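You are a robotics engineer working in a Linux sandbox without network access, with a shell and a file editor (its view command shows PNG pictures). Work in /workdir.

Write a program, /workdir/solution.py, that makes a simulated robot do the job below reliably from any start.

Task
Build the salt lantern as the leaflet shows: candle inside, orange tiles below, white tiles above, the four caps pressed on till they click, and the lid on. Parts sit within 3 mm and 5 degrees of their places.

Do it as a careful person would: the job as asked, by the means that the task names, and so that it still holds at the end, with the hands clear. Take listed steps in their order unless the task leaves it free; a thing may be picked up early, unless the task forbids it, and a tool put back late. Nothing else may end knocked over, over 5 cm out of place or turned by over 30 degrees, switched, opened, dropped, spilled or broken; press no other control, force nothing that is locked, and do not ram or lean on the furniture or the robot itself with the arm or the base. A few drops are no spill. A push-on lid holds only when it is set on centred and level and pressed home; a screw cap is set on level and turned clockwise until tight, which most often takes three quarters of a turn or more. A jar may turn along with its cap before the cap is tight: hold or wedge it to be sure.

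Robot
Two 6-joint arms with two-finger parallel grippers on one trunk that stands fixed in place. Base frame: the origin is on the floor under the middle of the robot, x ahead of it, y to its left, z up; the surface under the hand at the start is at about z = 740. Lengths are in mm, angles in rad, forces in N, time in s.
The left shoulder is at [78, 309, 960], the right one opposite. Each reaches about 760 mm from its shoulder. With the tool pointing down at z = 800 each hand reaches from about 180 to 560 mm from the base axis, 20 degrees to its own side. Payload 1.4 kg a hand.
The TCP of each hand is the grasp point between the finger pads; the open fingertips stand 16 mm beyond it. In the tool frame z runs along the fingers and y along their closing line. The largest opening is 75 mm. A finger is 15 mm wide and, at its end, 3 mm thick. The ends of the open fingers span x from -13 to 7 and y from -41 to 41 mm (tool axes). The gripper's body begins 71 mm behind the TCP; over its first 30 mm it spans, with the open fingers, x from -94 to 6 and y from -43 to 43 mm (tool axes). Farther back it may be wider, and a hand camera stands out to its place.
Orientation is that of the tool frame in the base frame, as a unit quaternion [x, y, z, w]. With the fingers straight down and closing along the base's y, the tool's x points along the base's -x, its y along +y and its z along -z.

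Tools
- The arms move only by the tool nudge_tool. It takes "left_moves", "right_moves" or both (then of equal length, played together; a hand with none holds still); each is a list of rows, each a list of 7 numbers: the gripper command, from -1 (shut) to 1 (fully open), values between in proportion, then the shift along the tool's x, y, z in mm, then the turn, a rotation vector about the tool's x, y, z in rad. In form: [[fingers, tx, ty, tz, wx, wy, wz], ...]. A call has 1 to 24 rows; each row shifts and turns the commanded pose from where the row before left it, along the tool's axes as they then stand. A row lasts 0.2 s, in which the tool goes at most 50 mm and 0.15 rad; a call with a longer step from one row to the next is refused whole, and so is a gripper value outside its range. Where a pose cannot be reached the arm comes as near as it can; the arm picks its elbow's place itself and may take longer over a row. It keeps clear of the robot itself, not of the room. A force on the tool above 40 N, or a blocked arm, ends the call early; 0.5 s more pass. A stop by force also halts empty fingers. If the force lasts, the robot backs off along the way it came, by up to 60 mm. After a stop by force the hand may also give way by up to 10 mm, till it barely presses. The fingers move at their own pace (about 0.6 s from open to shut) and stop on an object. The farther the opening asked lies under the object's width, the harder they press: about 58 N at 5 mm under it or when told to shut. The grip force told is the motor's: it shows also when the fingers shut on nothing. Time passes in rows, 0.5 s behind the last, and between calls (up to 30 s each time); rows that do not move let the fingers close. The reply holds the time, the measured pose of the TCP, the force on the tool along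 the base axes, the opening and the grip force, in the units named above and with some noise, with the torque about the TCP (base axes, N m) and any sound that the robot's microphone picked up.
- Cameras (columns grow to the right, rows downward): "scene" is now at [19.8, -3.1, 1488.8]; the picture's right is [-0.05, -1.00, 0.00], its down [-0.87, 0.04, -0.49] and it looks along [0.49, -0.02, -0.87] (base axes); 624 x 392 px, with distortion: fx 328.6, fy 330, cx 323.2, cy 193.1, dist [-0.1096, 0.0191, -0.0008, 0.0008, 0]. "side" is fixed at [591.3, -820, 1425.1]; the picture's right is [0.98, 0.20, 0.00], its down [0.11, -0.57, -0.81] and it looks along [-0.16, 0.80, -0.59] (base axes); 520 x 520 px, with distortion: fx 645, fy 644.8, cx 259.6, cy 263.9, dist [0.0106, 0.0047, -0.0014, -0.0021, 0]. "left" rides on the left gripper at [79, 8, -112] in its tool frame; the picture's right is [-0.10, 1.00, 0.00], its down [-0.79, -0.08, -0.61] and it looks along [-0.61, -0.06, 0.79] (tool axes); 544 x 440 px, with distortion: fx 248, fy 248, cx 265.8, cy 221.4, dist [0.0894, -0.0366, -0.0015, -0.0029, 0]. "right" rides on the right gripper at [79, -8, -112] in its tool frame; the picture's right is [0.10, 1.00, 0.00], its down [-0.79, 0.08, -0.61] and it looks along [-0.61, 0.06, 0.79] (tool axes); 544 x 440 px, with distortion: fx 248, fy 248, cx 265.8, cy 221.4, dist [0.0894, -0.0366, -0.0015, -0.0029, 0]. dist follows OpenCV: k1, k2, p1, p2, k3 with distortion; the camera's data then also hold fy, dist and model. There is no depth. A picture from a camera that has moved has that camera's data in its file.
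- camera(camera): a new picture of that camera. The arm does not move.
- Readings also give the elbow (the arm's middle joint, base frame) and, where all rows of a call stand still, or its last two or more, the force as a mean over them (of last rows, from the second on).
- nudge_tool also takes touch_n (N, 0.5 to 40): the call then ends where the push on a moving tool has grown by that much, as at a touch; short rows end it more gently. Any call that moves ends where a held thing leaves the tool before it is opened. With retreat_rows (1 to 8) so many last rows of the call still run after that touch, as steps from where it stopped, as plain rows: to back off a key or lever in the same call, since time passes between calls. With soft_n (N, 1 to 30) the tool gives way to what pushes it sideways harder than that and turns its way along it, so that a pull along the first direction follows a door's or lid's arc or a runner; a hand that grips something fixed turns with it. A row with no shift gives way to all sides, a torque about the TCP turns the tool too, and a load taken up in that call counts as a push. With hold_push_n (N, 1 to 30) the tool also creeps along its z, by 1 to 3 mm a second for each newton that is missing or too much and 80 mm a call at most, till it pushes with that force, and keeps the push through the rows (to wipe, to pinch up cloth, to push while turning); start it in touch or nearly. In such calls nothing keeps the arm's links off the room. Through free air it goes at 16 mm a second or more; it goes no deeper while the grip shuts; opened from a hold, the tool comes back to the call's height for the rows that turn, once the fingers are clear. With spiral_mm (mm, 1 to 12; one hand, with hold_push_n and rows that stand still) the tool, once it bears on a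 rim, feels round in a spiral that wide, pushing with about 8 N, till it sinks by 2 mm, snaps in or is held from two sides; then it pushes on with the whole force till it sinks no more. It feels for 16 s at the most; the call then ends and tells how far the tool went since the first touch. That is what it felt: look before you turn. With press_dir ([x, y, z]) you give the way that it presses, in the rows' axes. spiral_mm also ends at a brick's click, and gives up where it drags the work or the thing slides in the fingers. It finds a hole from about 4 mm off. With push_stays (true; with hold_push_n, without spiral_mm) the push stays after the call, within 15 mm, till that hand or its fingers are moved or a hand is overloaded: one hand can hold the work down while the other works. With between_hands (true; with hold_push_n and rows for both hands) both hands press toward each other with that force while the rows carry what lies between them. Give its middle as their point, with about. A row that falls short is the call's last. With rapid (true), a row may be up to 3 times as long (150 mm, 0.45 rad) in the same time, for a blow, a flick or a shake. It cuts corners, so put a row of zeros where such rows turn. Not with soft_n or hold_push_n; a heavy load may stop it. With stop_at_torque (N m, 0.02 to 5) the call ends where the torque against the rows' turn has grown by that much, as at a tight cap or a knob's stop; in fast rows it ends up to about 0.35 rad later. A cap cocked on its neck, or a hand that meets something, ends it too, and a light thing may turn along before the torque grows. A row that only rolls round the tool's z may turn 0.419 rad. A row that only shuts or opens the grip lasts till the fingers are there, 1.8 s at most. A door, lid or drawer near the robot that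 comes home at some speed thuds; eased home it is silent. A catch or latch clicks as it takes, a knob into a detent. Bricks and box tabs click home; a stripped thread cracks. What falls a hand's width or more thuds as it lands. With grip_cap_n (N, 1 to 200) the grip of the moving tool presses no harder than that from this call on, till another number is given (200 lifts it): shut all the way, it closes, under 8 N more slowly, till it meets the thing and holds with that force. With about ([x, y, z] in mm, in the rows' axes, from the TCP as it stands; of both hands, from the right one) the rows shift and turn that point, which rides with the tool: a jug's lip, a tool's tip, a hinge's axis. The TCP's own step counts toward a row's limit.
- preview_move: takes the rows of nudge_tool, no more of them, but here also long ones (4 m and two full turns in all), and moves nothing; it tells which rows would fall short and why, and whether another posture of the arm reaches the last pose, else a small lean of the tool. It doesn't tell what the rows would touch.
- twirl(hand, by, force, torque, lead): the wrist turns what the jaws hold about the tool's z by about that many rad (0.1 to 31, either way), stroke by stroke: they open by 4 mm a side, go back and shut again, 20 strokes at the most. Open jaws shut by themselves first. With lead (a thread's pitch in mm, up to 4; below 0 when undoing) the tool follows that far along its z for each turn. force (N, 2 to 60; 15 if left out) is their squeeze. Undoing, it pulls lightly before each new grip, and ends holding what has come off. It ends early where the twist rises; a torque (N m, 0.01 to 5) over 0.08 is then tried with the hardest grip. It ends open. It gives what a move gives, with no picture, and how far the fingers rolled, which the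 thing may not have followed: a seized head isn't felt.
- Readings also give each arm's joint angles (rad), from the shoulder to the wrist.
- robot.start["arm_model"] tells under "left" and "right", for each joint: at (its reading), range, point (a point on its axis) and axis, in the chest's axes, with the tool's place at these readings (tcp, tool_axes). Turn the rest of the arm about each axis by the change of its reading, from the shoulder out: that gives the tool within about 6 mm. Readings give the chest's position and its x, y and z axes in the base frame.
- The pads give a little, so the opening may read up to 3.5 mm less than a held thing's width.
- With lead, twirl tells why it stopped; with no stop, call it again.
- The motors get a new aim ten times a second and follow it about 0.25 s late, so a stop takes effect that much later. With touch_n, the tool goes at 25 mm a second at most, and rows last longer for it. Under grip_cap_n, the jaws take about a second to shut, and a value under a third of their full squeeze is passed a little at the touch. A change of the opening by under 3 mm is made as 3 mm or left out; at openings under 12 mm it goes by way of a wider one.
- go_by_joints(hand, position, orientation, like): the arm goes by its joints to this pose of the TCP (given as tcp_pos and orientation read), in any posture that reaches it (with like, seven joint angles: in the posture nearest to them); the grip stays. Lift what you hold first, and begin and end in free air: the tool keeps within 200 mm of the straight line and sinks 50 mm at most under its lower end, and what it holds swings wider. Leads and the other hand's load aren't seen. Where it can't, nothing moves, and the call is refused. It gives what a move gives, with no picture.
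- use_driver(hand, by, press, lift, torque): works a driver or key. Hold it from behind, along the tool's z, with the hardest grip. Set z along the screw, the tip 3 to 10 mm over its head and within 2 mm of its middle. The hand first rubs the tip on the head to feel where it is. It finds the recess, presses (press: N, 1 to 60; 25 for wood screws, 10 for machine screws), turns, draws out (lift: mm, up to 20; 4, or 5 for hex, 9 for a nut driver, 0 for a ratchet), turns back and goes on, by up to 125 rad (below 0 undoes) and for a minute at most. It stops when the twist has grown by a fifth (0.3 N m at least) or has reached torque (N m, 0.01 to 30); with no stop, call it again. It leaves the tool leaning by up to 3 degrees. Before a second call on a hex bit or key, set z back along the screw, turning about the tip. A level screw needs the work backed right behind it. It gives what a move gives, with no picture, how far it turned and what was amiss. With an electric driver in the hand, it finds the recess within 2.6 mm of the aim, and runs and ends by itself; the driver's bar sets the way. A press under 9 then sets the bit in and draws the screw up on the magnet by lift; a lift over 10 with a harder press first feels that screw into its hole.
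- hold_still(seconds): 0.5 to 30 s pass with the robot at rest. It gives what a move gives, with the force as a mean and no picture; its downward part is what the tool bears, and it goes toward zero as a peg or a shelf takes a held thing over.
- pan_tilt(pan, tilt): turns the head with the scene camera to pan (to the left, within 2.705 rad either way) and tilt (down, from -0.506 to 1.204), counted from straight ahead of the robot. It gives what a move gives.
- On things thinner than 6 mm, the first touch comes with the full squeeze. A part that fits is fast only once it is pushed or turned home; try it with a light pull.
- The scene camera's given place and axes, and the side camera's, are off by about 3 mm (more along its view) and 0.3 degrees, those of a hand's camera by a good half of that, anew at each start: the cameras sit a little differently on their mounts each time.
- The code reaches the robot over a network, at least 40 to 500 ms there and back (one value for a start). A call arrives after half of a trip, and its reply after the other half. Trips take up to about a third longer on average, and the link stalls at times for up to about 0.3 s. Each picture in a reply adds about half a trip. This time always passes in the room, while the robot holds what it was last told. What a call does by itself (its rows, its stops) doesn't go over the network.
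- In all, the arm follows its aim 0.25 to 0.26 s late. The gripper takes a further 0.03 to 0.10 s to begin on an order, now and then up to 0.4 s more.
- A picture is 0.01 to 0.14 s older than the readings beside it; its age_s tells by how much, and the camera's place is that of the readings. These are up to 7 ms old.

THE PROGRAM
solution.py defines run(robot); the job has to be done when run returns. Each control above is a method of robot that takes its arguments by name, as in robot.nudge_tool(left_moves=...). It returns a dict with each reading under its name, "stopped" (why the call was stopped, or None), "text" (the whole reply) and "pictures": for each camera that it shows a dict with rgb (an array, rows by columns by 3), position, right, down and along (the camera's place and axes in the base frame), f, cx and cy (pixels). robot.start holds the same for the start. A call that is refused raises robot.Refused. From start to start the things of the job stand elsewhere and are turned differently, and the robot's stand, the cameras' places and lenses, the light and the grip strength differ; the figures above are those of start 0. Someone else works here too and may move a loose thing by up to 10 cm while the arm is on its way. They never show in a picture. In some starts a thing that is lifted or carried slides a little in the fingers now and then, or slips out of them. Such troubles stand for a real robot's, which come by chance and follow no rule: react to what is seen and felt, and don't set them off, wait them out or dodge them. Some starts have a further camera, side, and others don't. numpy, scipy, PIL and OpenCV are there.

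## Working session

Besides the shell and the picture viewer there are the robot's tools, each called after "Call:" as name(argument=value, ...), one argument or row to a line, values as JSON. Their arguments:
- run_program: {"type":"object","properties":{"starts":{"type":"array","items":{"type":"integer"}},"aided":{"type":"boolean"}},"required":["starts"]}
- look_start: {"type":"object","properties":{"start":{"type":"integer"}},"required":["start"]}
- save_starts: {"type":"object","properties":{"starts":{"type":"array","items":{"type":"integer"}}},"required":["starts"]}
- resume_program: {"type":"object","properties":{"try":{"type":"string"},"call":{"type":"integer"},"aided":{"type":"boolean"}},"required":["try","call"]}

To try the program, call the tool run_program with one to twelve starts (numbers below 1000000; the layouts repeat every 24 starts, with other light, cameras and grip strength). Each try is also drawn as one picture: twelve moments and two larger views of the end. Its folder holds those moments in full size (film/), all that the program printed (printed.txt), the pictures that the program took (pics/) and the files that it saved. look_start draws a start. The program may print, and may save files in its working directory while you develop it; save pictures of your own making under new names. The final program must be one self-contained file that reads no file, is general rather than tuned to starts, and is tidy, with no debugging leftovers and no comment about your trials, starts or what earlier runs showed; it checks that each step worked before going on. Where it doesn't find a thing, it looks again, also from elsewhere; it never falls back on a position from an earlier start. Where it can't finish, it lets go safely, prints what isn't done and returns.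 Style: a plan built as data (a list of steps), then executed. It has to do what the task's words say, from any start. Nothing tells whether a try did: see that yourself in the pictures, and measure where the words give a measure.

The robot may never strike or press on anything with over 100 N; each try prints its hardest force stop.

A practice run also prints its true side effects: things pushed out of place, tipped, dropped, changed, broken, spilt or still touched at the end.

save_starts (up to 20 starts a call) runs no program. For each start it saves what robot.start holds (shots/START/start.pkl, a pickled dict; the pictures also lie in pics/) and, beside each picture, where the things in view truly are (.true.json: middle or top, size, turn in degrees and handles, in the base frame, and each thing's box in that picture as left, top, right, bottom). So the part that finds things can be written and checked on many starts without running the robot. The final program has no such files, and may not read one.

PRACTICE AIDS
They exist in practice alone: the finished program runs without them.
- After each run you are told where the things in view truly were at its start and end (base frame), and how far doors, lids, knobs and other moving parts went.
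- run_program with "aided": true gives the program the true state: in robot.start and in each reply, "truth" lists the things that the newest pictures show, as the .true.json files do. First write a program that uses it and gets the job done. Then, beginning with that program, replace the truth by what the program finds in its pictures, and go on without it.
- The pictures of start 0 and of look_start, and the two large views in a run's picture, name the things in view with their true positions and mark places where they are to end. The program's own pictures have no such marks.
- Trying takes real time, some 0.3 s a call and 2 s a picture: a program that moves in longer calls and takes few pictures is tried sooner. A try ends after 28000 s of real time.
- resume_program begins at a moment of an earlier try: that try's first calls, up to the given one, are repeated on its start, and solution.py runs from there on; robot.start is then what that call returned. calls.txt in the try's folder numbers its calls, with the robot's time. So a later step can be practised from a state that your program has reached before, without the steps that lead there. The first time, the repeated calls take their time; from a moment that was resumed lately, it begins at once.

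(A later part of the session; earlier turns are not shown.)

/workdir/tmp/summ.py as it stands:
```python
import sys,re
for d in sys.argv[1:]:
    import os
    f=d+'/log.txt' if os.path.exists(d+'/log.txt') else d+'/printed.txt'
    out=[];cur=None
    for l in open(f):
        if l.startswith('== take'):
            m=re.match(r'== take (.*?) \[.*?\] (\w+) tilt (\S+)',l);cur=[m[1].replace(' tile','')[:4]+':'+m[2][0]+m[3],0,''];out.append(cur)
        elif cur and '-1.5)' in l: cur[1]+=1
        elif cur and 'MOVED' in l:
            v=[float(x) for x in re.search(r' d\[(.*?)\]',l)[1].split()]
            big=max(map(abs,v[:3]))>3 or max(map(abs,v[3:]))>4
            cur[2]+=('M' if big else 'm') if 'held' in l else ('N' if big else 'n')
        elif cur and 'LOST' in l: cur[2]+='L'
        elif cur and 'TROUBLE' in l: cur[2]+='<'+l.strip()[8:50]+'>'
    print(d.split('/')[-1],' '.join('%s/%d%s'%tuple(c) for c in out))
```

Call:
run_program(
  starts=[100,101,102,103,104,105,106,107,108,109,110,111],
  aided=true,
)

```text
start 100: the program ran to its end; ended at 1330 s after 659 calls; force stops 0; side effects: none; picture: runs/018_start100/film.png
truly, at the start (base frame, mm): battery candle middle [630.0, 192.0, 771.0], turned 63.0 degrees; grooved post middle [522.0, 106.0, 822.0], turned -2.0 degrees; grooved post middle [519.0, 36.0, 822.0], turned -2.0 degrees; grooved post middle [589.0, 33.0, 822.0], turned 178.0 degrees; grooved post middle [592.0, 103.0, 822.0], turned 178.0 degrees; orange salt tile middle [417.0, -306.0, 777.0], turned 8.0 degrees; orange salt tile middle [541.0, -328.0, 777.0], turned 8.0 degrees; orange salt tile middle [429.0, -386.0, 777.0], turned 8.0 degrees; orange salt tile middle [553.0, -407.0, 777.0], turned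 8.0 degrees; white salt tile middle [535.0, -289.0, 777.0], turned 8.0 degrees; white salt tile middle [423.0, -346.0, 777.0], turned 8.0 degrees; white salt tile middle [547.0, -368.0, 777.0], turned 8.0 degrees; white salt tile middle [435.0, -425.0, 777.0], turned 8.0 degrees; walnut top frame middle [382.0, 61.0, 759.0], turned -85.0 degrees; brass lantern lid middle [380.0, 282.0, 755.0], turned -22.0 degrees; brass cap middle [320.0, -49.0, 748.0], turned -127.0 degrees
truly, at the end (base frame, mm): battery candle middle [479.0, -97.0, 791.0], turned 33.0 degrees; grooved post middle [433.0, -144.0, 824.0], turned 0.0 degrees; grooved post middle [527.0, -144.0, 824.0], turned 91.0 degrees; grooved post middle [433.0, -50.0, 824.0], turned -90.0 degrees; grooved post middle [527.0, -50.0, 824.0], turned 179.0 degrees; orange salt tile middle [433.0, -97.0, 793.0], turned 90.0 degrees; orange salt tile middle [480.0, -50.0, 793.0], turned 0.0 degrees; orange salt tile middle [526.0, -97.0, 793.0], turned 90.0 degrees; orange salt tile middle [480.0, -144.0, 793.0], turned 0.0 degrees; white salt tile middle [479.0, -144.0, 845.0], turned 1.0 degrees; white salt tile middle [433.0, -98.0, 845.0], turned 90.0 degrees; white salt tile middle [479.0, -50.0, 845.0], turned 0.0 degrees; white salt tile middle [526.0, -97.0, 845.0], turned 90.0 degrees; walnut top frame middle [480.0, -98.0, 878.0], turned -180.0 degrees; brass lantern lid middle [480.0, -99.0, 891.0], turned 1.0 degrees; brass cap middle [431.0, -48.0, 892.0], turned -111.0 degrees
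Setback: the right arm fell short: stopped in row 4 (right hand): the held thing left the tool; the commanded pose is now the measured one.
Setback: the lid isn't where it was.
Done: put the lid on.

start 101: the program ran to its end; ended at 1101 s after 614 calls; force stops 0; side effects: none; picture: runs/018_start101/film.png
truly, at the start (base frame, mm): battery candle middle [381.0, 405.0, 771.0], turned -115.0 degrees; grooved post middle [455.0, 157.0, 822.0], turned 7.0 degrees; grooved post middle [463.0, 87.0, 822.0], turned 7.0 degrees; grooved post middle [533.0, 96.0, 822.0], turned -173.0 degrees; grooved post middle [524.0, 165.0, 822.0], turned -173.0 degrees; orange salt tile middle [347.0, -188.0, 777.0], turned -1.0 degrees; orange salt tile middle [466.0, -230.0, 777.0], turned -1.0 degrees; orange salt tile middle [345.0, -268.0, 777.0], turned -1.0 degrees; orange salt tile middle [464.0, -310.0, 777.0], turned -1.0 degrees; white salt tile middle [467.0, -190.0, 777.0], turned -1.0 degrees; white salt tile middle [346.0, -228.0, 777.0], turned -1.0 degrees; white salt tile middle [465.0, -270.0, 777.0], turned -1.0 degrees; white salt tile middle [344.0, -308.0, 777.0], turned -1.0 degrees; walnut top frame middle [319.0, 138.0, 759.0], turned -101.0 degrees; brass lantern lid middle [471.0, 359.0, 755.0], turned -148.0 degrees; brass cap middle [288.0, -120.0, 748.0], turned -52.0 degrees
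truly, at the end (base frame, mm): battery candle middle [430.0, -47.0, 791.0], turned -102.0 degrees; grooved post middle [383.0, -94.0, 824.0], turned 0.0 degrees; grooved post middle [477.0, -94.0, 824.0], turned 90.0 degrees; grooved post middle [477.0, 0.0, 824.0], turned 180.0 degrees; grooved post middle [383.0, 0.0, 824.0], turned -90.0 degrees; orange salt tile middle [430.0, 0.0, 793.0], turned 0.0 degrees; orange salt tile middle [477.0, -48.0, 793.0], turned 90.0 degrees; orange salt tile middle [383.0, -47.0, 793.0], turned 90.0 degrees; orange salt tile middle [430.0, -94.0, 793.0], turned 0.0 degrees; white salt tile middle [477.0, -48.0, 845.0], turned 90.0 degrees; white salt tile middle [430.0, 0.0, 845.0], turned 0.0 degrees; white salt tile middle [429.0, -94.0, 845.0], turned 0.0 degrees; white salt tile middle [383.0, -48.0, 845.0], turned 90.0 degrees; walnut top frame middle [430.0, -47.0, 878.0], turned 180.0 degrees; brass lantern lid middle [429.0, -46.0, 891.0], turned 180.0 degrees; brass cap middle [381.0, 2.0, 892.0], turned -53.0 degrees
Done: put the lid on.

start 102: the program ran to its end; ended at 1257 s after 684 calls; force stops 0; side effects: none; picture: runs/018_start102/film.png
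truly, at the start (base frame, mm): battery candle middle [645.0, 108.0, 771.0], turned 2.0 degrees; grooved post middle [503.0, 91.0, 822.0], turned -3.0 degrees; grooved post middle [499.0, 21.0, 822.0], turned -3.0 degrees; grooved post middle [569.0, 17.0, 822.0], turned 177.0 degrees; grooved post middle [573.0, 87.0, 822.0], turned 177.0 degrees; orange salt tile middle [387.0, -344.0, 777.0], turned 4.0 degrees; orange salt tile middle [509.0, -376.0, 777.0], turned 4.0 degrees; orange salt tile middle [392.0, -424.0, 777.0], turned 4.0 degrees; orange salt tile middle [515.0, -455.0, 777.0], turned 4.0 degrees; white salt tile middle [507.0, -336.0, 777.0], turned 4.0 degrees; white salt tile middle [390.0, -384.0, 777.0], turned 4.0 degrees; white salt tile middle [512.0, -415.0, 777.0], turned 4.0 degrees; white salt tile middle [395.0, -464.0, 777.0], turned 4.0 degrees; walnut top frame middle [275.0, -57.0, 759.0], turned -88.0 degrees; brass lantern lid middle [467.0, 202.0, 755.0], turned 14.0 degrees; brass cap middle [368.0, -230.0, 748.0], turned -76.0 degrees
truly, at the end (base frame, mm): battery candle middle [479.0, -146.0, 791.0], turned -6.0 degrees; grooved post middle [527.0, -194.0, 824.0], turned 90.0 degrees; grooved post middle [433.0, -195.0, 824.0], turned 0.0 degrees; grooved post middle [433.0, -100.0, 824.0], turned -90.0 degrees; grooved post middle [527.0, -100.0, 824.0], turned 180.0 degrees; orange salt tile middle [480.0, -195.0, 793.0], turned 1.0 degrees; orange salt tile middle [527.0, -147.0, 793.0], turned 90.0 degrees; orange salt tile middle [433.0, -147.0, 793.0], turned 90.0 degrees; orange salt tile middle [480.0, -101.0, 793.0], turned 0.0 degrees; white salt tile middle [433.0, -148.0, 845.0], turned 90.0 degrees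; white salt tile middle [480.0, -100.0, 845.0], turned 0.0 degrees; white salt tile middle [480.0, -195.0, 845.0], turned 0.0 degrees; white salt tile middle [527.0, -148.0, 845.0], turned 90.0 degrees; walnut top frame middle [479.0, -147.0, 878.0], turned -180.0 degrees; brass lantern lid middle [479.0, -146.0, 891.0], turned 0.0 degrees; brass cap middle [529.0, -98.0, 892.0], turned -46.0 degrees
Setback: the candle isn't where it was.
Setback: no candle can be taken where it is.
Setback: the candle isn't where it was.
Setback: the candle doesn't sit in its place.
Done: put the lid on.

start 103: the program ran to its end; ended at 1142 s after 644 calls; force stops 0; side effects: none; picture: runs/018_start103/film.png
truly, at the start (base frame, mm): battery candle middle [593.0, 48.0, 771.0], turned 30.0 degrees; grooved post middle [545.0, 205.0, 822.0], turned 0.0 degrees; grooved post middle [544.0, 135.0, 822.0], turned 0.0 degrees; grooved post middle [614.0, 135.0, 822.0], turned 180.0 degrees; grooved post middle [615.0, 205.0, 822.0], turned 180.0 degrees; orange salt tile middle [362.0, -198.0, 777.0], turned -10.0 degrees; orange salt tile middle [473.0, -257.0, 777.0], turned -10.0 degrees; orange salt tile middle [348.0, -277.0, 777.0], turned -10.0 degrees; orange salt tile middle [460.0, -336.0, 777.0], turned -10.0 degrees; white salt tile middle [480.0, -218.0, 777.0], turned -10.0 degrees; white salt tile middle [355.0, -237.0, 777.0], turned -10.0 degrees; white salt tile middle [467.0, -297.0, 777.0], turned -10.0 degrees; white salt tile middle [342.0, -316.0, 777.0], turned -10.0 degrees; walnut top frame middle [337.0, 138.0, 759.0], turned -54.0 degrees; brass lantern lid middle [414.0, 326.0, 755.0], turned -7.0 degrees; brass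 cap middle [300.0, -18.0, 748.0], turned 56.0 degrees
truly, at the end (base frame, mm): battery candle middle [480.0, -47.0, 791.0], turned -1.0 degrees; grooved post middle [433.0, 0.0, 824.0], turned -90.0 degrees; grooved post middle [433.0, -94.0, 824.0], turned 0.0 degrees; grooved post middle [527.0, -94.0, 824.0], turned 90.0 degrees; grooved post middle [527.0, 0.0, 824.0], turned 179.0 degrees; orange salt tile middle [527.0, -47.0, 793.0], turned 90.0 degrees; orange salt tile middle [480.0, -94.0, 793.0], turned 0.0 degrees; orange salt tile middle [479.0, 0.0, 793.0], turned 0.0 degrees; orange salt tile middle [432.0, -47.0, 793.0], turned 90.0 degrees; white salt tile middle [527.0, -47.0, 845.0], turned 91.0 degrees; white salt tile middle [433.0, -47.0, 845.0], turned 90.0 degrees; white salt tile middle [479.0, -94.0, 845.0], turned 0.0 degrees; white salt tile middle [479.0, 0.0, 845.0], turned 0.0 degrees; walnut top frame middle [479.0, -47.0, 878.0], turned -90.0 degrees; brass lantern lid middle [478.0, -46.0, 891.0], turned 1.0 degrees; brass cap middle [431.0, 2.0, 892.0], turned 143.0 degrees
Done: put the lid on.

start 104: the program ran to its end; ended at 920 s after 502 calls; force stops 0; side effects: none; picture: runs/018_start104/film.png
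truly, at the start (base frame, mm): battery candle middle [483.0, 289.0, 771.0], turned 17.0 degrees; grooved post middle [490.0, 140.0, 822.0], turned 11.0 degrees; grooved post middle [503.0, 71.0, 822.0], turned 11.0 degrees; grooved post middle [572.0, 84.0, 822.0], turned -169.0 degrees; grooved post middle [559.0, 153.0, 822.0], turned -169.0 degrees; orange salt tile middle [269.0, -246.0, 777.0], turned 6.0 degrees; orange salt tile middle [393.0, -273.0, 777.0], turned 6.0 degrees; orange salt tile middle [278.0, -326.0, 777.0], turned 6.0 degrees; orange salt tile middle [402.0, -353.0, 777.0], turned 6.0 degrees; white salt tile middle [388.0, -233.0, 777.0], turned 6.0 degrees; white salt tile middle [273.0, -286.0, 777.0], turned 6.0 degrees; white salt tile middle [397.0, -313.0, 777.0], turned 6.0 degrees; white salt tile middle [282.0, -366.0, 777.0], turned 6.0 degrees; walnut top frame middle [247.0, 97.0, 759.0], turned -111.0 degrees; brass lantern lid middle [264.0, 278.0, 755.0], turned 55.0 degrees; brass cap middle [317.0, -162.0, 748.0], turned 8.0 degrees
truly, at the end (base frame, mm): battery candle middle [430.0, -98.0, 791.0], turned 61.0 degrees; grooved post middle [383.0, -144.0, 824.0], turned 0.0 degrees; grooved post middle [477.0, -144.0, 824.0], turned 90.0 degrees; grooved post middle [477.0, -50.0, 824.0], turned 180.0 degrees; grooved post middle [383.0, -50.0, 824.0], turned -90.0 degrees; orange salt tile middle [383.0, -97.0, 793.0], turned 90.0 degrees; orange salt tile middle [430.0, -51.0, 793.0], turned 0.0 degrees; orange salt tile middle [430.0, -145.0, 793.0], turned 0.0 degrees; orange salt tile middle [477.0, -98.0, 793.0], turned 90.0 degrees; white salt tile middle [477.0, -98.0, 845.0], turned 90.0 degrees; white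 salt tile middle [383.0, -97.0, 845.0], turned 90.0 degrees; white salt tile middle [429.0, -50.0, 845.0], turned 0.0 degrees; white salt tile middle [430.0, -144.0, 845.0], turned 0.0 degrees; walnut top frame middle [429.0, -97.0, 878.0], turned 180.0 degrees; brass lantern lid middle [264.0, 278.0, 755.0], turned 55.0 degrees; brass cap middle [317.0, -162.0, 748.0], turned 8.0 degrees
Setback: the left arm fell short: out of reach.
Setback: the right arm fell short: out of reach.
Setback: the left arm fell short: out of reach.
Setback: the left arm fell short: out of reach.
Setback: the right arm fell short: out of reach.
Setback: the right arm fell short: out of reach.
Not done (too many setbacks in a row): press the caps on; put the lid on.

start 105: the program ran to its end; ended at 1207 s after 588 calls; force stops 0; side effects: none; picture: runs/018_start105/film.png
truly, at the start (base frame, mm): battery candle middle [456.0, 386.0, 771.0], turned 111.0 degrees; grooved post middle [502.0, 221.0, 822.0], turned 6.0 degrees; grooved post middle [510.0, 152.0, 822.0], turned 6.0 degrees; grooved post middle [579.0, 160.0, 822.0], turned -174.0 degrees; grooved post middle [572.0, 229.0, 822.0], turned -174.0 degrees; orange salt tile middle [433.0, -193.0, 777.0], turned -4.0 degrees; orange salt tile middle [550.0, -241.0, 777.0], turned -4.0 degrees; orange salt tile middle [427.0, -273.0, 777.0], turned -4.0 degrees; orange salt tile middle [544.0, -321.0, 777.0], turned -4.0 degrees; white salt tile middle [552.0, -201.0, 777.0], turned -4.0 degrees; white salt tile middle [430.0, -233.0, 777.0], turned -4.0 degrees; white salt tile middle [547.0, -281.0, 777.0], turned -4.0 degrees; white salt tile middle [424.0, -313.0, 777.0], turned -4.0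 degrees; walnut top frame middle [281.0, 95.0, 759.0], turned -95.0 degrees; brass lantern lid middle [398.0, 263.0, 755.0], turned -142.0 degrees; brass cap middle [517.0, -398.0, 748.0], turned -9.0 degrees
truly, at the end (base frame, mm): battery candle middle [479.0, 3.0, 791.0], turned 169.0 degrees; grooved post middle [527.0, -44.0, 824.0], turned 90.0 degrees; grooved post middle [433.0, -44.0, 824.0], turned 0.0 degrees; grooved post middle [433.0, 50.0, 824.0], turned -90.0 degrees; grooved post middle [527.0, 50.0, 824.0], turned 180.0 degrees; orange salt tile middle [527.0, 3.0, 793.0], turned -90.0 degrees; orange salt tile middle [480.0, -44.0, 793.0], turned 0.0 degrees; orange salt tile middle [433.0, 3.0, 793.0], turned 90.0 degrees; orange salt tile middle [480.0, 49.0, 793.0], turned 0.0 degrees; white salt tile middle [480.0, 50.0, 845.0], turned 0.0 degrees; white salt tile middle [527.0, 3.0, 845.0], turned 89.0 degrees; white salt tile middle [479.0, -44.0, 845.0], turned 0.0 degrees; white salt tile middle [433.0, 3.0, 845.0], turned 90.0 degrees; walnut top frame middle [480.0, 2.0, 878.0], turned -90.0 degrees; brass lantern lid middle [480.0, 3.0, 891.0], turned 180.0 degrees; brass cap middle [529.0, -46.0, 892.0], turned 6.0 degrees
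Setback: the left arm fell short: out of reach.
Setback: the left arm fell short: out of reach.
Done: put the lid on.

start 106: the program ran to its end; ended at 1115 s after 655 calls; force stops 0; side effects: none; picture: runs/018_start106/film.png
truly, at the start (base frame, mm): battery candle middle [227.0, 327.0, 771.0], turned -108.0 degrees; grooved post middle [476.0, 250.0, 822.0], turned 14.0 degrees; grooved post middle [493.0, 182.0, 822.0], turned 14.0 degrees; grooved post middle [561.0, 199.0, 822.0], turned -166.0 degrees; grooved post middle [544.0, 267.0, 822.0], turned -166.0 degrees; orange salt tile middle [332.0, -184.0, 777.0], turned -3.0 degrees; orange salt tile middle [450.0, -230.0, 777.0], turned -3.0 degrees; orange salt tile middle [328.0, -264.0, 777.0], turned -3.0 degrees; orange salt tile middle [445.0, -310.0, 777.0], turned -3.0 degrees; white salt tile middle [452.0, -190.0, 777.0], turned -3.0 degrees; white salt tile middle [330.0, -224.0, 777.0], turned -3.0 degrees; white salt tile middle [447.0, -270.0, 777.0], turned -3.0 degrees; white salt tile middle [325.0, -304.0, 777.0], turned -3.0 degrees; walnut top frame middle [345.0, 230.0, 759.0], turned -93.0 degrees; brass lantern lid middle [464.0, 393.0, 755.0], turned 140.0 degrees; brass cap middle [220.0, -72.0, 748.0], turned -128.0 degrees
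truly, at the end (base frame, mm): battery candle middle [430.0, 3.0, 791.0], turned -151.0 degrees; grooved post middle [477.0, -45.0, 824.0], turned 90.0 degrees; grooved post middle [383.0, -44.0, 824.0], turned 0.0 degrees; grooved post middle [383.0, 50.0, 824.0], turned -90.0 degrees; grooved post middle [477.0, 50.0, 824.0], turned -180.0 degrees; orange salt tile middle [477.0, 3.0, 793.0], turned 90.0 degrees; orange salt tile middle [430.0, -44.0, 793.0], turned 0.0 degrees; orange salt tile middle [383.0, 2.0, 793.0], turned 90.0 degrees; orange salt tile middle [429.0, 50.0, 793.0], turned 0.0 degrees; white salt tile middle [477.0, 3.0, 845.0], turned 90.0 degrees; white salt tile middle [429.0, 50.0, 845.0], turned 0.0 degrees; white salt tile middle [430.0, -44.0, 845.0], turned 0.0 degrees; white salt tile middle [383.0, 2.0, 845.0], turned 90.0 degrees; walnut top frame middle [431.0, 3.0, 878.0], turned -90.0 degrees; brass lantern lid middle [431.0, 2.0, 891.0], turned 90.0 degrees; brass cap middle [381.0, 52.0, 892.0], turned 141.0 degrees
Setback: the left arm fell short: out of reach.
Setback: the right arm fell short: out of reach.
Setback: the cap didn't click.
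Setback: the right arm fell short: out of reach.
Done: put the lid on.

start 107: the program ran to its end; ended at 4176 s after 1665 calls; force stops 0; side effects: none; picture: runs/018_start107/film.png
truly, at the start (base frame, mm): battery candle middle [542.0, 237.0, 771.0], turned -70.0 degrees; grooved post middle [502.0, 92.0, 822.0], turned -2.0 degrees; grooved post middle [500.0, 22.0, 822.0], turned -2.0 degrees; grooved post middle [570.0, 20.0, 822.0], turned 178.0 degrees; grooved post middle [572.0, 90.0, 822.0], turned 178.0 degrees; orange salt tile middle [346.0, -323.0, 777.0], turned 3.0 degrees; orange salt tile middle [468.0, -356.0, 777.0], turned 3.0 degrees; orange salt tile middle [350.0, -403.0, 777.0], turned 3.0 degrees; orange salt tile middle [472.0, -436.0, 777.0], turned 3.0 degrees; white salt tile middle [466.0, -316.0, 777.0], turned 3.0 degrees; white salt tile middle [348.0, -363.0, 777.0], turned 3.0 degrees; white salt tile middle [470.0, -396.0, 777.0], turned 3.0 degrees; white salt tile middle [352.0, -443.0, 777.0], turned 3.0 degrees; walnut top frame middle [267.0, -44.0, 759.0], turned -100.0 degrees; brass lantern lid middle [329.0, 126.0, 755.0], turned 131.0 degrees; brass cap middle [241.0, -159.0, 748.0], turned -68.0 degrees
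truly, at the end (base frame, mm): battery candle middle [430.0, -147.0, 791.0], turned -13.0 degrees; grooved post middle [383.0, -194.0, 824.0], turned 0.0 degrees; grooved post middle [477.0, -194.0, 824.0], turned 90.0 degrees; grooved post middle [383.0, -100.0, 824.0], turned -90.0 degrees; grooved post middle [477.0, -100.0, 824.0], turned 180.0 degrees; orange salt tile middle [430.0, -194.0, 793.0], turned 0.0 degrees; orange salt tile middle [383.0, -147.0, 793.0], turned 90.0 degrees; orange salt tile middle [430.0, -100.0, 793.0], turned 0.0 degrees; orange salt tile middle [477.0, -148.0, 793.0], turned 90.0 degrees; white salt tile middle [477.0, -147.0, 845.0], turned 90.0 degrees; white salt tile middle [383.0, -148.0, 845.0], turned 90.0 degrees; white salt tile middle [430.0, -194.0, 845.0], turned 0.0 degrees; white salt tile middle [430.0, -100.0, 845.0], turned 0.0 degrees; walnut top frame middle [430.0, -146.0, 878.0], turned 0.0 degrees; brass lantern lid middle [329.0, 126.0, 755.0], turned 131.0 degrees; brass cap middle [381.0, -98.0, 892.0], turned -24.0 degrees
Setback: the cap isn't where it was.
Setback: a cap is nowhere to be seen.
Setback: a cap is nowhere to be seen.
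Setback: a cap is nowhere to be seen.
Setback: a cap is nowhere to be seen.
Setback: a cap is nowhere to be seen.
Not done (too many setbacks in a row): press the caps on; put the lid on.

start 108: the program ran to its end; ended at 1261 s after 610 calls; force stops 0; side effects: none; picture: runs/018_start108/film.png
truly, at the start (base frame, mm): battery candle middle [274.0, 189.0, 771.0], turned -50.0 degrees; grooved post middle [523.0, 173.0, 822.0], turned 0.0 degrees; grooved post middle [523.0, 103.0, 822.0], turned 0.0 degrees; grooved post middle [593.0, 103.0, 822.0], turned -180.0 degrees; grooved post middle [593.0, 173.0, 822.0], turned -180.0 degrees; orange salt tile middle [383.0, -236.0, 777.0], turned -4.0 degrees; orange salt tile middle [500.0, -284.0, 777.0], turned -4.0 degrees; orange salt tile middle [378.0, -316.0, 777.0], turned -4.0 degrees; orange salt tile middle [495.0, -363.0, 777.0], turned -4.0 degrees; white salt tile middle [502.0, -244.0, 777.0], turned -4.0 degrees; white salt tile middle [380.0, -276.0, 777.0], turned -4.0 degrees; white salt tile middle [497.0, -324.0, 777.0], turned -4.0 degrees; white salt tile middle [375.0, -356.0, 777.0], turned -4.0 degrees; walnut top frame middle [398.0, 209.0, 759.0], turned -104.0 degrees; brass lantern lid middle [687.0, 262.0, 755.0], turned -31.0 degrees; brass cap middle [337.0, -11.0, 748.0], turned 86.0 degrees
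truly, at the end (base frame, mm): battery candle middle [480.0, -48.0, 791.0], turned -170.0 degrees; grooved post middle [433.0, -94.0, 824.0], turned 0.0 degrees; grooved post middle [433.0, 0.0, 824.0], turned -90.0 degrees; grooved post middle [527.0, 0.0, 824.0], turned -180.0 degrees; grooved post middle [527.0, -94.0, 824.0], turned 91.0 degrees; orange salt tile middle [527.0, -47.0, 793.0], turned 90.0 degrees; orange salt tile middle [480.0, -95.0, 793.0], turned 0.0 degrees; orange salt tile middle [433.0, -47.0, 793.0], turned 90.0 degrees; orange salt tile middle [480.0, 0.0, 793.0], turned 0.0 degrees; white salt tile middle [527.0, -47.0, 845.0], turned 90.0 degrees; white salt tile middle [433.0, -47.0, 845.0], turned 90.0 degrees; white salt tile middle [479.0, -95.0, 845.0], turned 0.0 degrees; white salt tile middle [480.0, 0.0, 845.0], turned 0.0 degrees; walnut top frame middle [480.0, -46.0, 878.0], turned -180.0 degrees; brass lantern lid middle [480.0, -47.0, 891.0], turned -90.0 degrees; brass cap middle [529.0, 2.0, 892.0], turned 115.0 degrees
Setback: the cap isn't where it was.
Done: put the lid on.

start 109: the program ran to its end; ended at 1051 s after 590 calls; force stops 0; side effects: none; picture: runs/018_start109/film.png
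truly, at the start (base frame, mm): battery candle middle [348.0, 287.0, 771.0], turned 61.0 degrees; grooved post middle [447.0, 197.0, 822.0], turned -2.0 degrees; grooved post middle [445.0, 127.0, 822.0], turned -2.0 degrees; grooved post middle [515.0, 125.0, 822.0], turned 178.0 degrees; grooved post middle [517.0, 195.0, 822.0], turned 178.0 degrees; orange salt tile middle [352.0, -200.0, 777.0], turned -1.0 degrees; orange salt tile middle [471.0, -243.0, 777.0], turned -1.0 degrees; orange salt tile middle [350.0, -280.0, 777.0], turned -1.0 degrees; orange salt tile middle [469.0, -323.0, 777.0], turned -1.0 degrees; white salt tile middle [472.0, -203.0, 777.0], turned -1.0 degrees; white salt tile middle [351.0, -240.0, 777.0], turned -1.0 degrees; white salt tile middle [470.0, -283.0, 777.0], turned -1.0 degrees; white salt tile middle [349.0, -320.0, 777.0], turned -1.0 degrees; walnut top frame middle [303.0, 159.0, 759.0], turned -117.0 degrees; brass lantern lid middle [276.0, -92.0, 755.0], turned -178.0 degrees; brass cap middle [664.0, -388.0, 748.0], turned 75.0 degrees
truly, at the end (base frame, mm): battery candle middle [430.0, -47.0, 791.0], turned 121.0 degrees; grooved post middle [477.0, -94.0, 824.0], turned 90.0 degrees; grooved post middle [383.0, -94.0, 824.0], turned 0.0 degrees; grooved post middle [383.0, 0.0, 824.0], turned -90.0 degrees; grooved post middle [477.0, 0.0, 824.0], turned 180.0 degrees; orange salt tile middle [430.0, -94.0, 793.0], turned 0.0 degrees; orange salt tile middle [383.0, -47.0, 793.0], turned 90.0 degrees; orange salt tile middle [430.0, 0.0, 793.0], turned 0.0 degrees; orange salt tile middle [477.0, -47.0, 793.0], turned 90.0 degrees; white salt tile middle [429.0, -94.0, 845.0], turned 0.0 degrees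; white salt tile middle [477.0, -47.0, 845.0], turned 90.0 degrees; white salt tile middle [383.0, -48.0, 845.0], turned 90.0 degrees; white salt tile middle [430.0, 0.0, 845.0], turned 0.0 degrees; walnut top frame middle [430.0, -47.0, 878.0], turned -180.0 degrees; brass lantern lid middle [430.0, -47.0, 891.0], turned -180.0 degrees; brass cap middle [381.0, 2.0, 892.0], turned 166.0 degrees
Done: put the lid on.

start 110: the program ran to its end; ended at 1315 s after 640 calls; force stops 0; side effects: none; picture: runs/018_start110/film.png
truly, at the start (base frame, mm): battery candle middle [514.0, 347.0, 771.0], turned 180.0 degrees; grooved post middle [508.0, 172.0, 822.0], turned 2.0 degrees; grooved post middle [510.0, 102.0, 822.0], turned 2.0 degrees; grooved post middle [580.0, 104.0, 822.0], turned -178.0 degrees; grooved post middle [578.0, 174.0, 822.0], turned -178.0 degrees; orange salt tile middle [360.0, -212.0, 777.0], turned -9.0 degrees; orange salt tile middle [472.0, -270.0, 777.0], turned -9.0 degrees; orange salt tile middle [347.0, -291.0, 777.0], turned -9.0 degrees; orange salt tile middle [459.0, -349.0, 777.0], turned -9.0 degrees; white salt tile middle [478.0, -231.0, 777.0], turned -9.0 degrees; white salt tile middle [353.0, -251.0, 777.0], turned -9.0 degrees; white salt tile middle [466.0, -310.0, 777.0], turned -9.0 degrees; white salt tile middle [341.0, -330.0, 777.0], turned -9.0 degrees; walnut top frame middle [288.0, 86.0, 759.0], turned -116.0 degrees; brass lantern lid middle [493.0, 272.0, 755.0], turned 90.0 degrees; brass cap middle [415.0, -490.0, 748.0], turned -165.0 degrees
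truly, at the end (base frame, mm): battery candle middle [479.0, -47.0, 791.0], turned -135.0 degrees; grooved post middle [433.0, 0.0, 824.0], turned -90.0 degrees; grooved post middle [433.0, -94.0, 824.0], turned 0.0 degrees; grooved post middle [527.0, 0.0, 824.0], turned 180.0 degrees; grooved post middle [527.0, -94.0, 824.0], turned 91.0 degrees; orange salt tile middle [527.0, -48.0, 793.0], turned 90.0 degrees; orange salt tile middle [480.0, -94.0, 793.0], turned 0.0 degrees; orange salt tile middle [433.0, -47.0, 793.0], turned 90.0 degrees; orange salt tile middle [480.0, 0.0, 793.0], turned 0.0 degrees; white salt tile middle [527.0, -47.0, 845.0], turned 90.0 degrees; white salt tile middle [433.0, -47.0, 845.0], turned 90.0 degrees; white salt tile middle [479.0, -94.0, 845.0], turned 0.0 degrees; white salt tile middle [480.0, 0.0, 845.0], turned 0.0 degrees; walnut top frame middle [479.0, -47.0, 878.0], turned -179.0 degrees; brass lantern lid middle [478.0, -46.0, 891.0], turned 91.0 degrees; brass cap middle [431.0, -96.0, 892.0], turned -61.0 degrees
Done: put the lid on.

start 111: the program ran to its end; ended at 1373 s after 610 calls; force stops 0; side effects: none; picture: runs/018_start111/film.png
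truly, at the start (base frame, mm): battery candle middle [383.0, 278.0, 771.0], turned 173.0 degrees; grooved post middle [501.0, 176.0, 822.0], turned 11.0 degrees; grooved post middle [514.0, 108.0, 822.0], turned 11.0 degrees; grooved post middle [583.0, 122.0, 822.0], turned -169.0 degrees; grooved post middle [569.0, 190.0, 822.0], turned -169.0 degrees; orange salt tile middle [384.0, -191.0, 777.0], turned -2.0 degrees; orange salt tile middle [503.0, -236.0, 777.0], turned -2.0 degrees; orange salt tile middle [381.0, -271.0, 777.0], turned -2.0 degrees; orange salt tile middle [499.0, -316.0, 777.0], turned -2.0 degrees; white salt tile middle [504.0, -196.0, 777.0], turned -2.0 degrees; white salt tile middle [383.0, -231.0, 777.0], turned -2.0 degrees; white salt tile middle [501.0, -276.0, 777.0], turned -2.0 degrees; white salt tile middle [379.0, -311.0, 777.0], turned -2.0 degrees; walnut top frame middle [350.0, 147.0, 759.0], turned -112.0 degrees; brass lantern lid middle [421.0, 385.0, 755.0], turned -179.0 degrees; brass cap middle [281.0, -265.0, 748.0], turned -17.0 degrees
truly, at the end (base frame, mm): battery candle middle [480.0, -47.0, 791.0], turned 116.0 degrees; grooved post middle [527.0, -94.0, 824.0], turned 90.0 degrees; grooved post middle [433.0, -94.0, 824.0], turned 0.0 degrees; grooved post middle [527.0, 0.0, 824.0], turned -180.0 degrees; grooved post middle [433.0, 0.0, 824.0], turned -90.0 degrees; orange salt tile middle [527.0, -48.0, 793.0], turned 90.0 degrees; orange salt tile middle [432.0, -48.0, 793.0], turned 90.0 degrees; orange salt tile middle [480.0, -95.0, 793.0], turned 0.0 degrees; orange salt tile middle [480.0, 0.0, 793.0], turned 0.0 degrees; white salt tile middle [527.0, -47.0, 845.0], turned 90.0 degrees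; white salt tile middle [433.0, -48.0, 845.0], turned 90.0 degrees; white salt tile middle [479.0, -94.0, 845.0], turned 0.0 degrees; white salt tile middle [480.0, 0.0, 845.0], turned 0.0 degrees; walnut top frame middle [480.0, -47.0, 878.0], turned -90.0 degrees; brass lantern lid middle [479.0, -47.0, 891.0], turned 180.0 degrees; brass cap middle [431.0, -96.0, 892.0], turned -7.0 degrees
Setback: the right arm fell short: stopped in row 7 (right hand): the held thing left the tool; the commanded pose is now the measured one.
Done: put the lid on.
```

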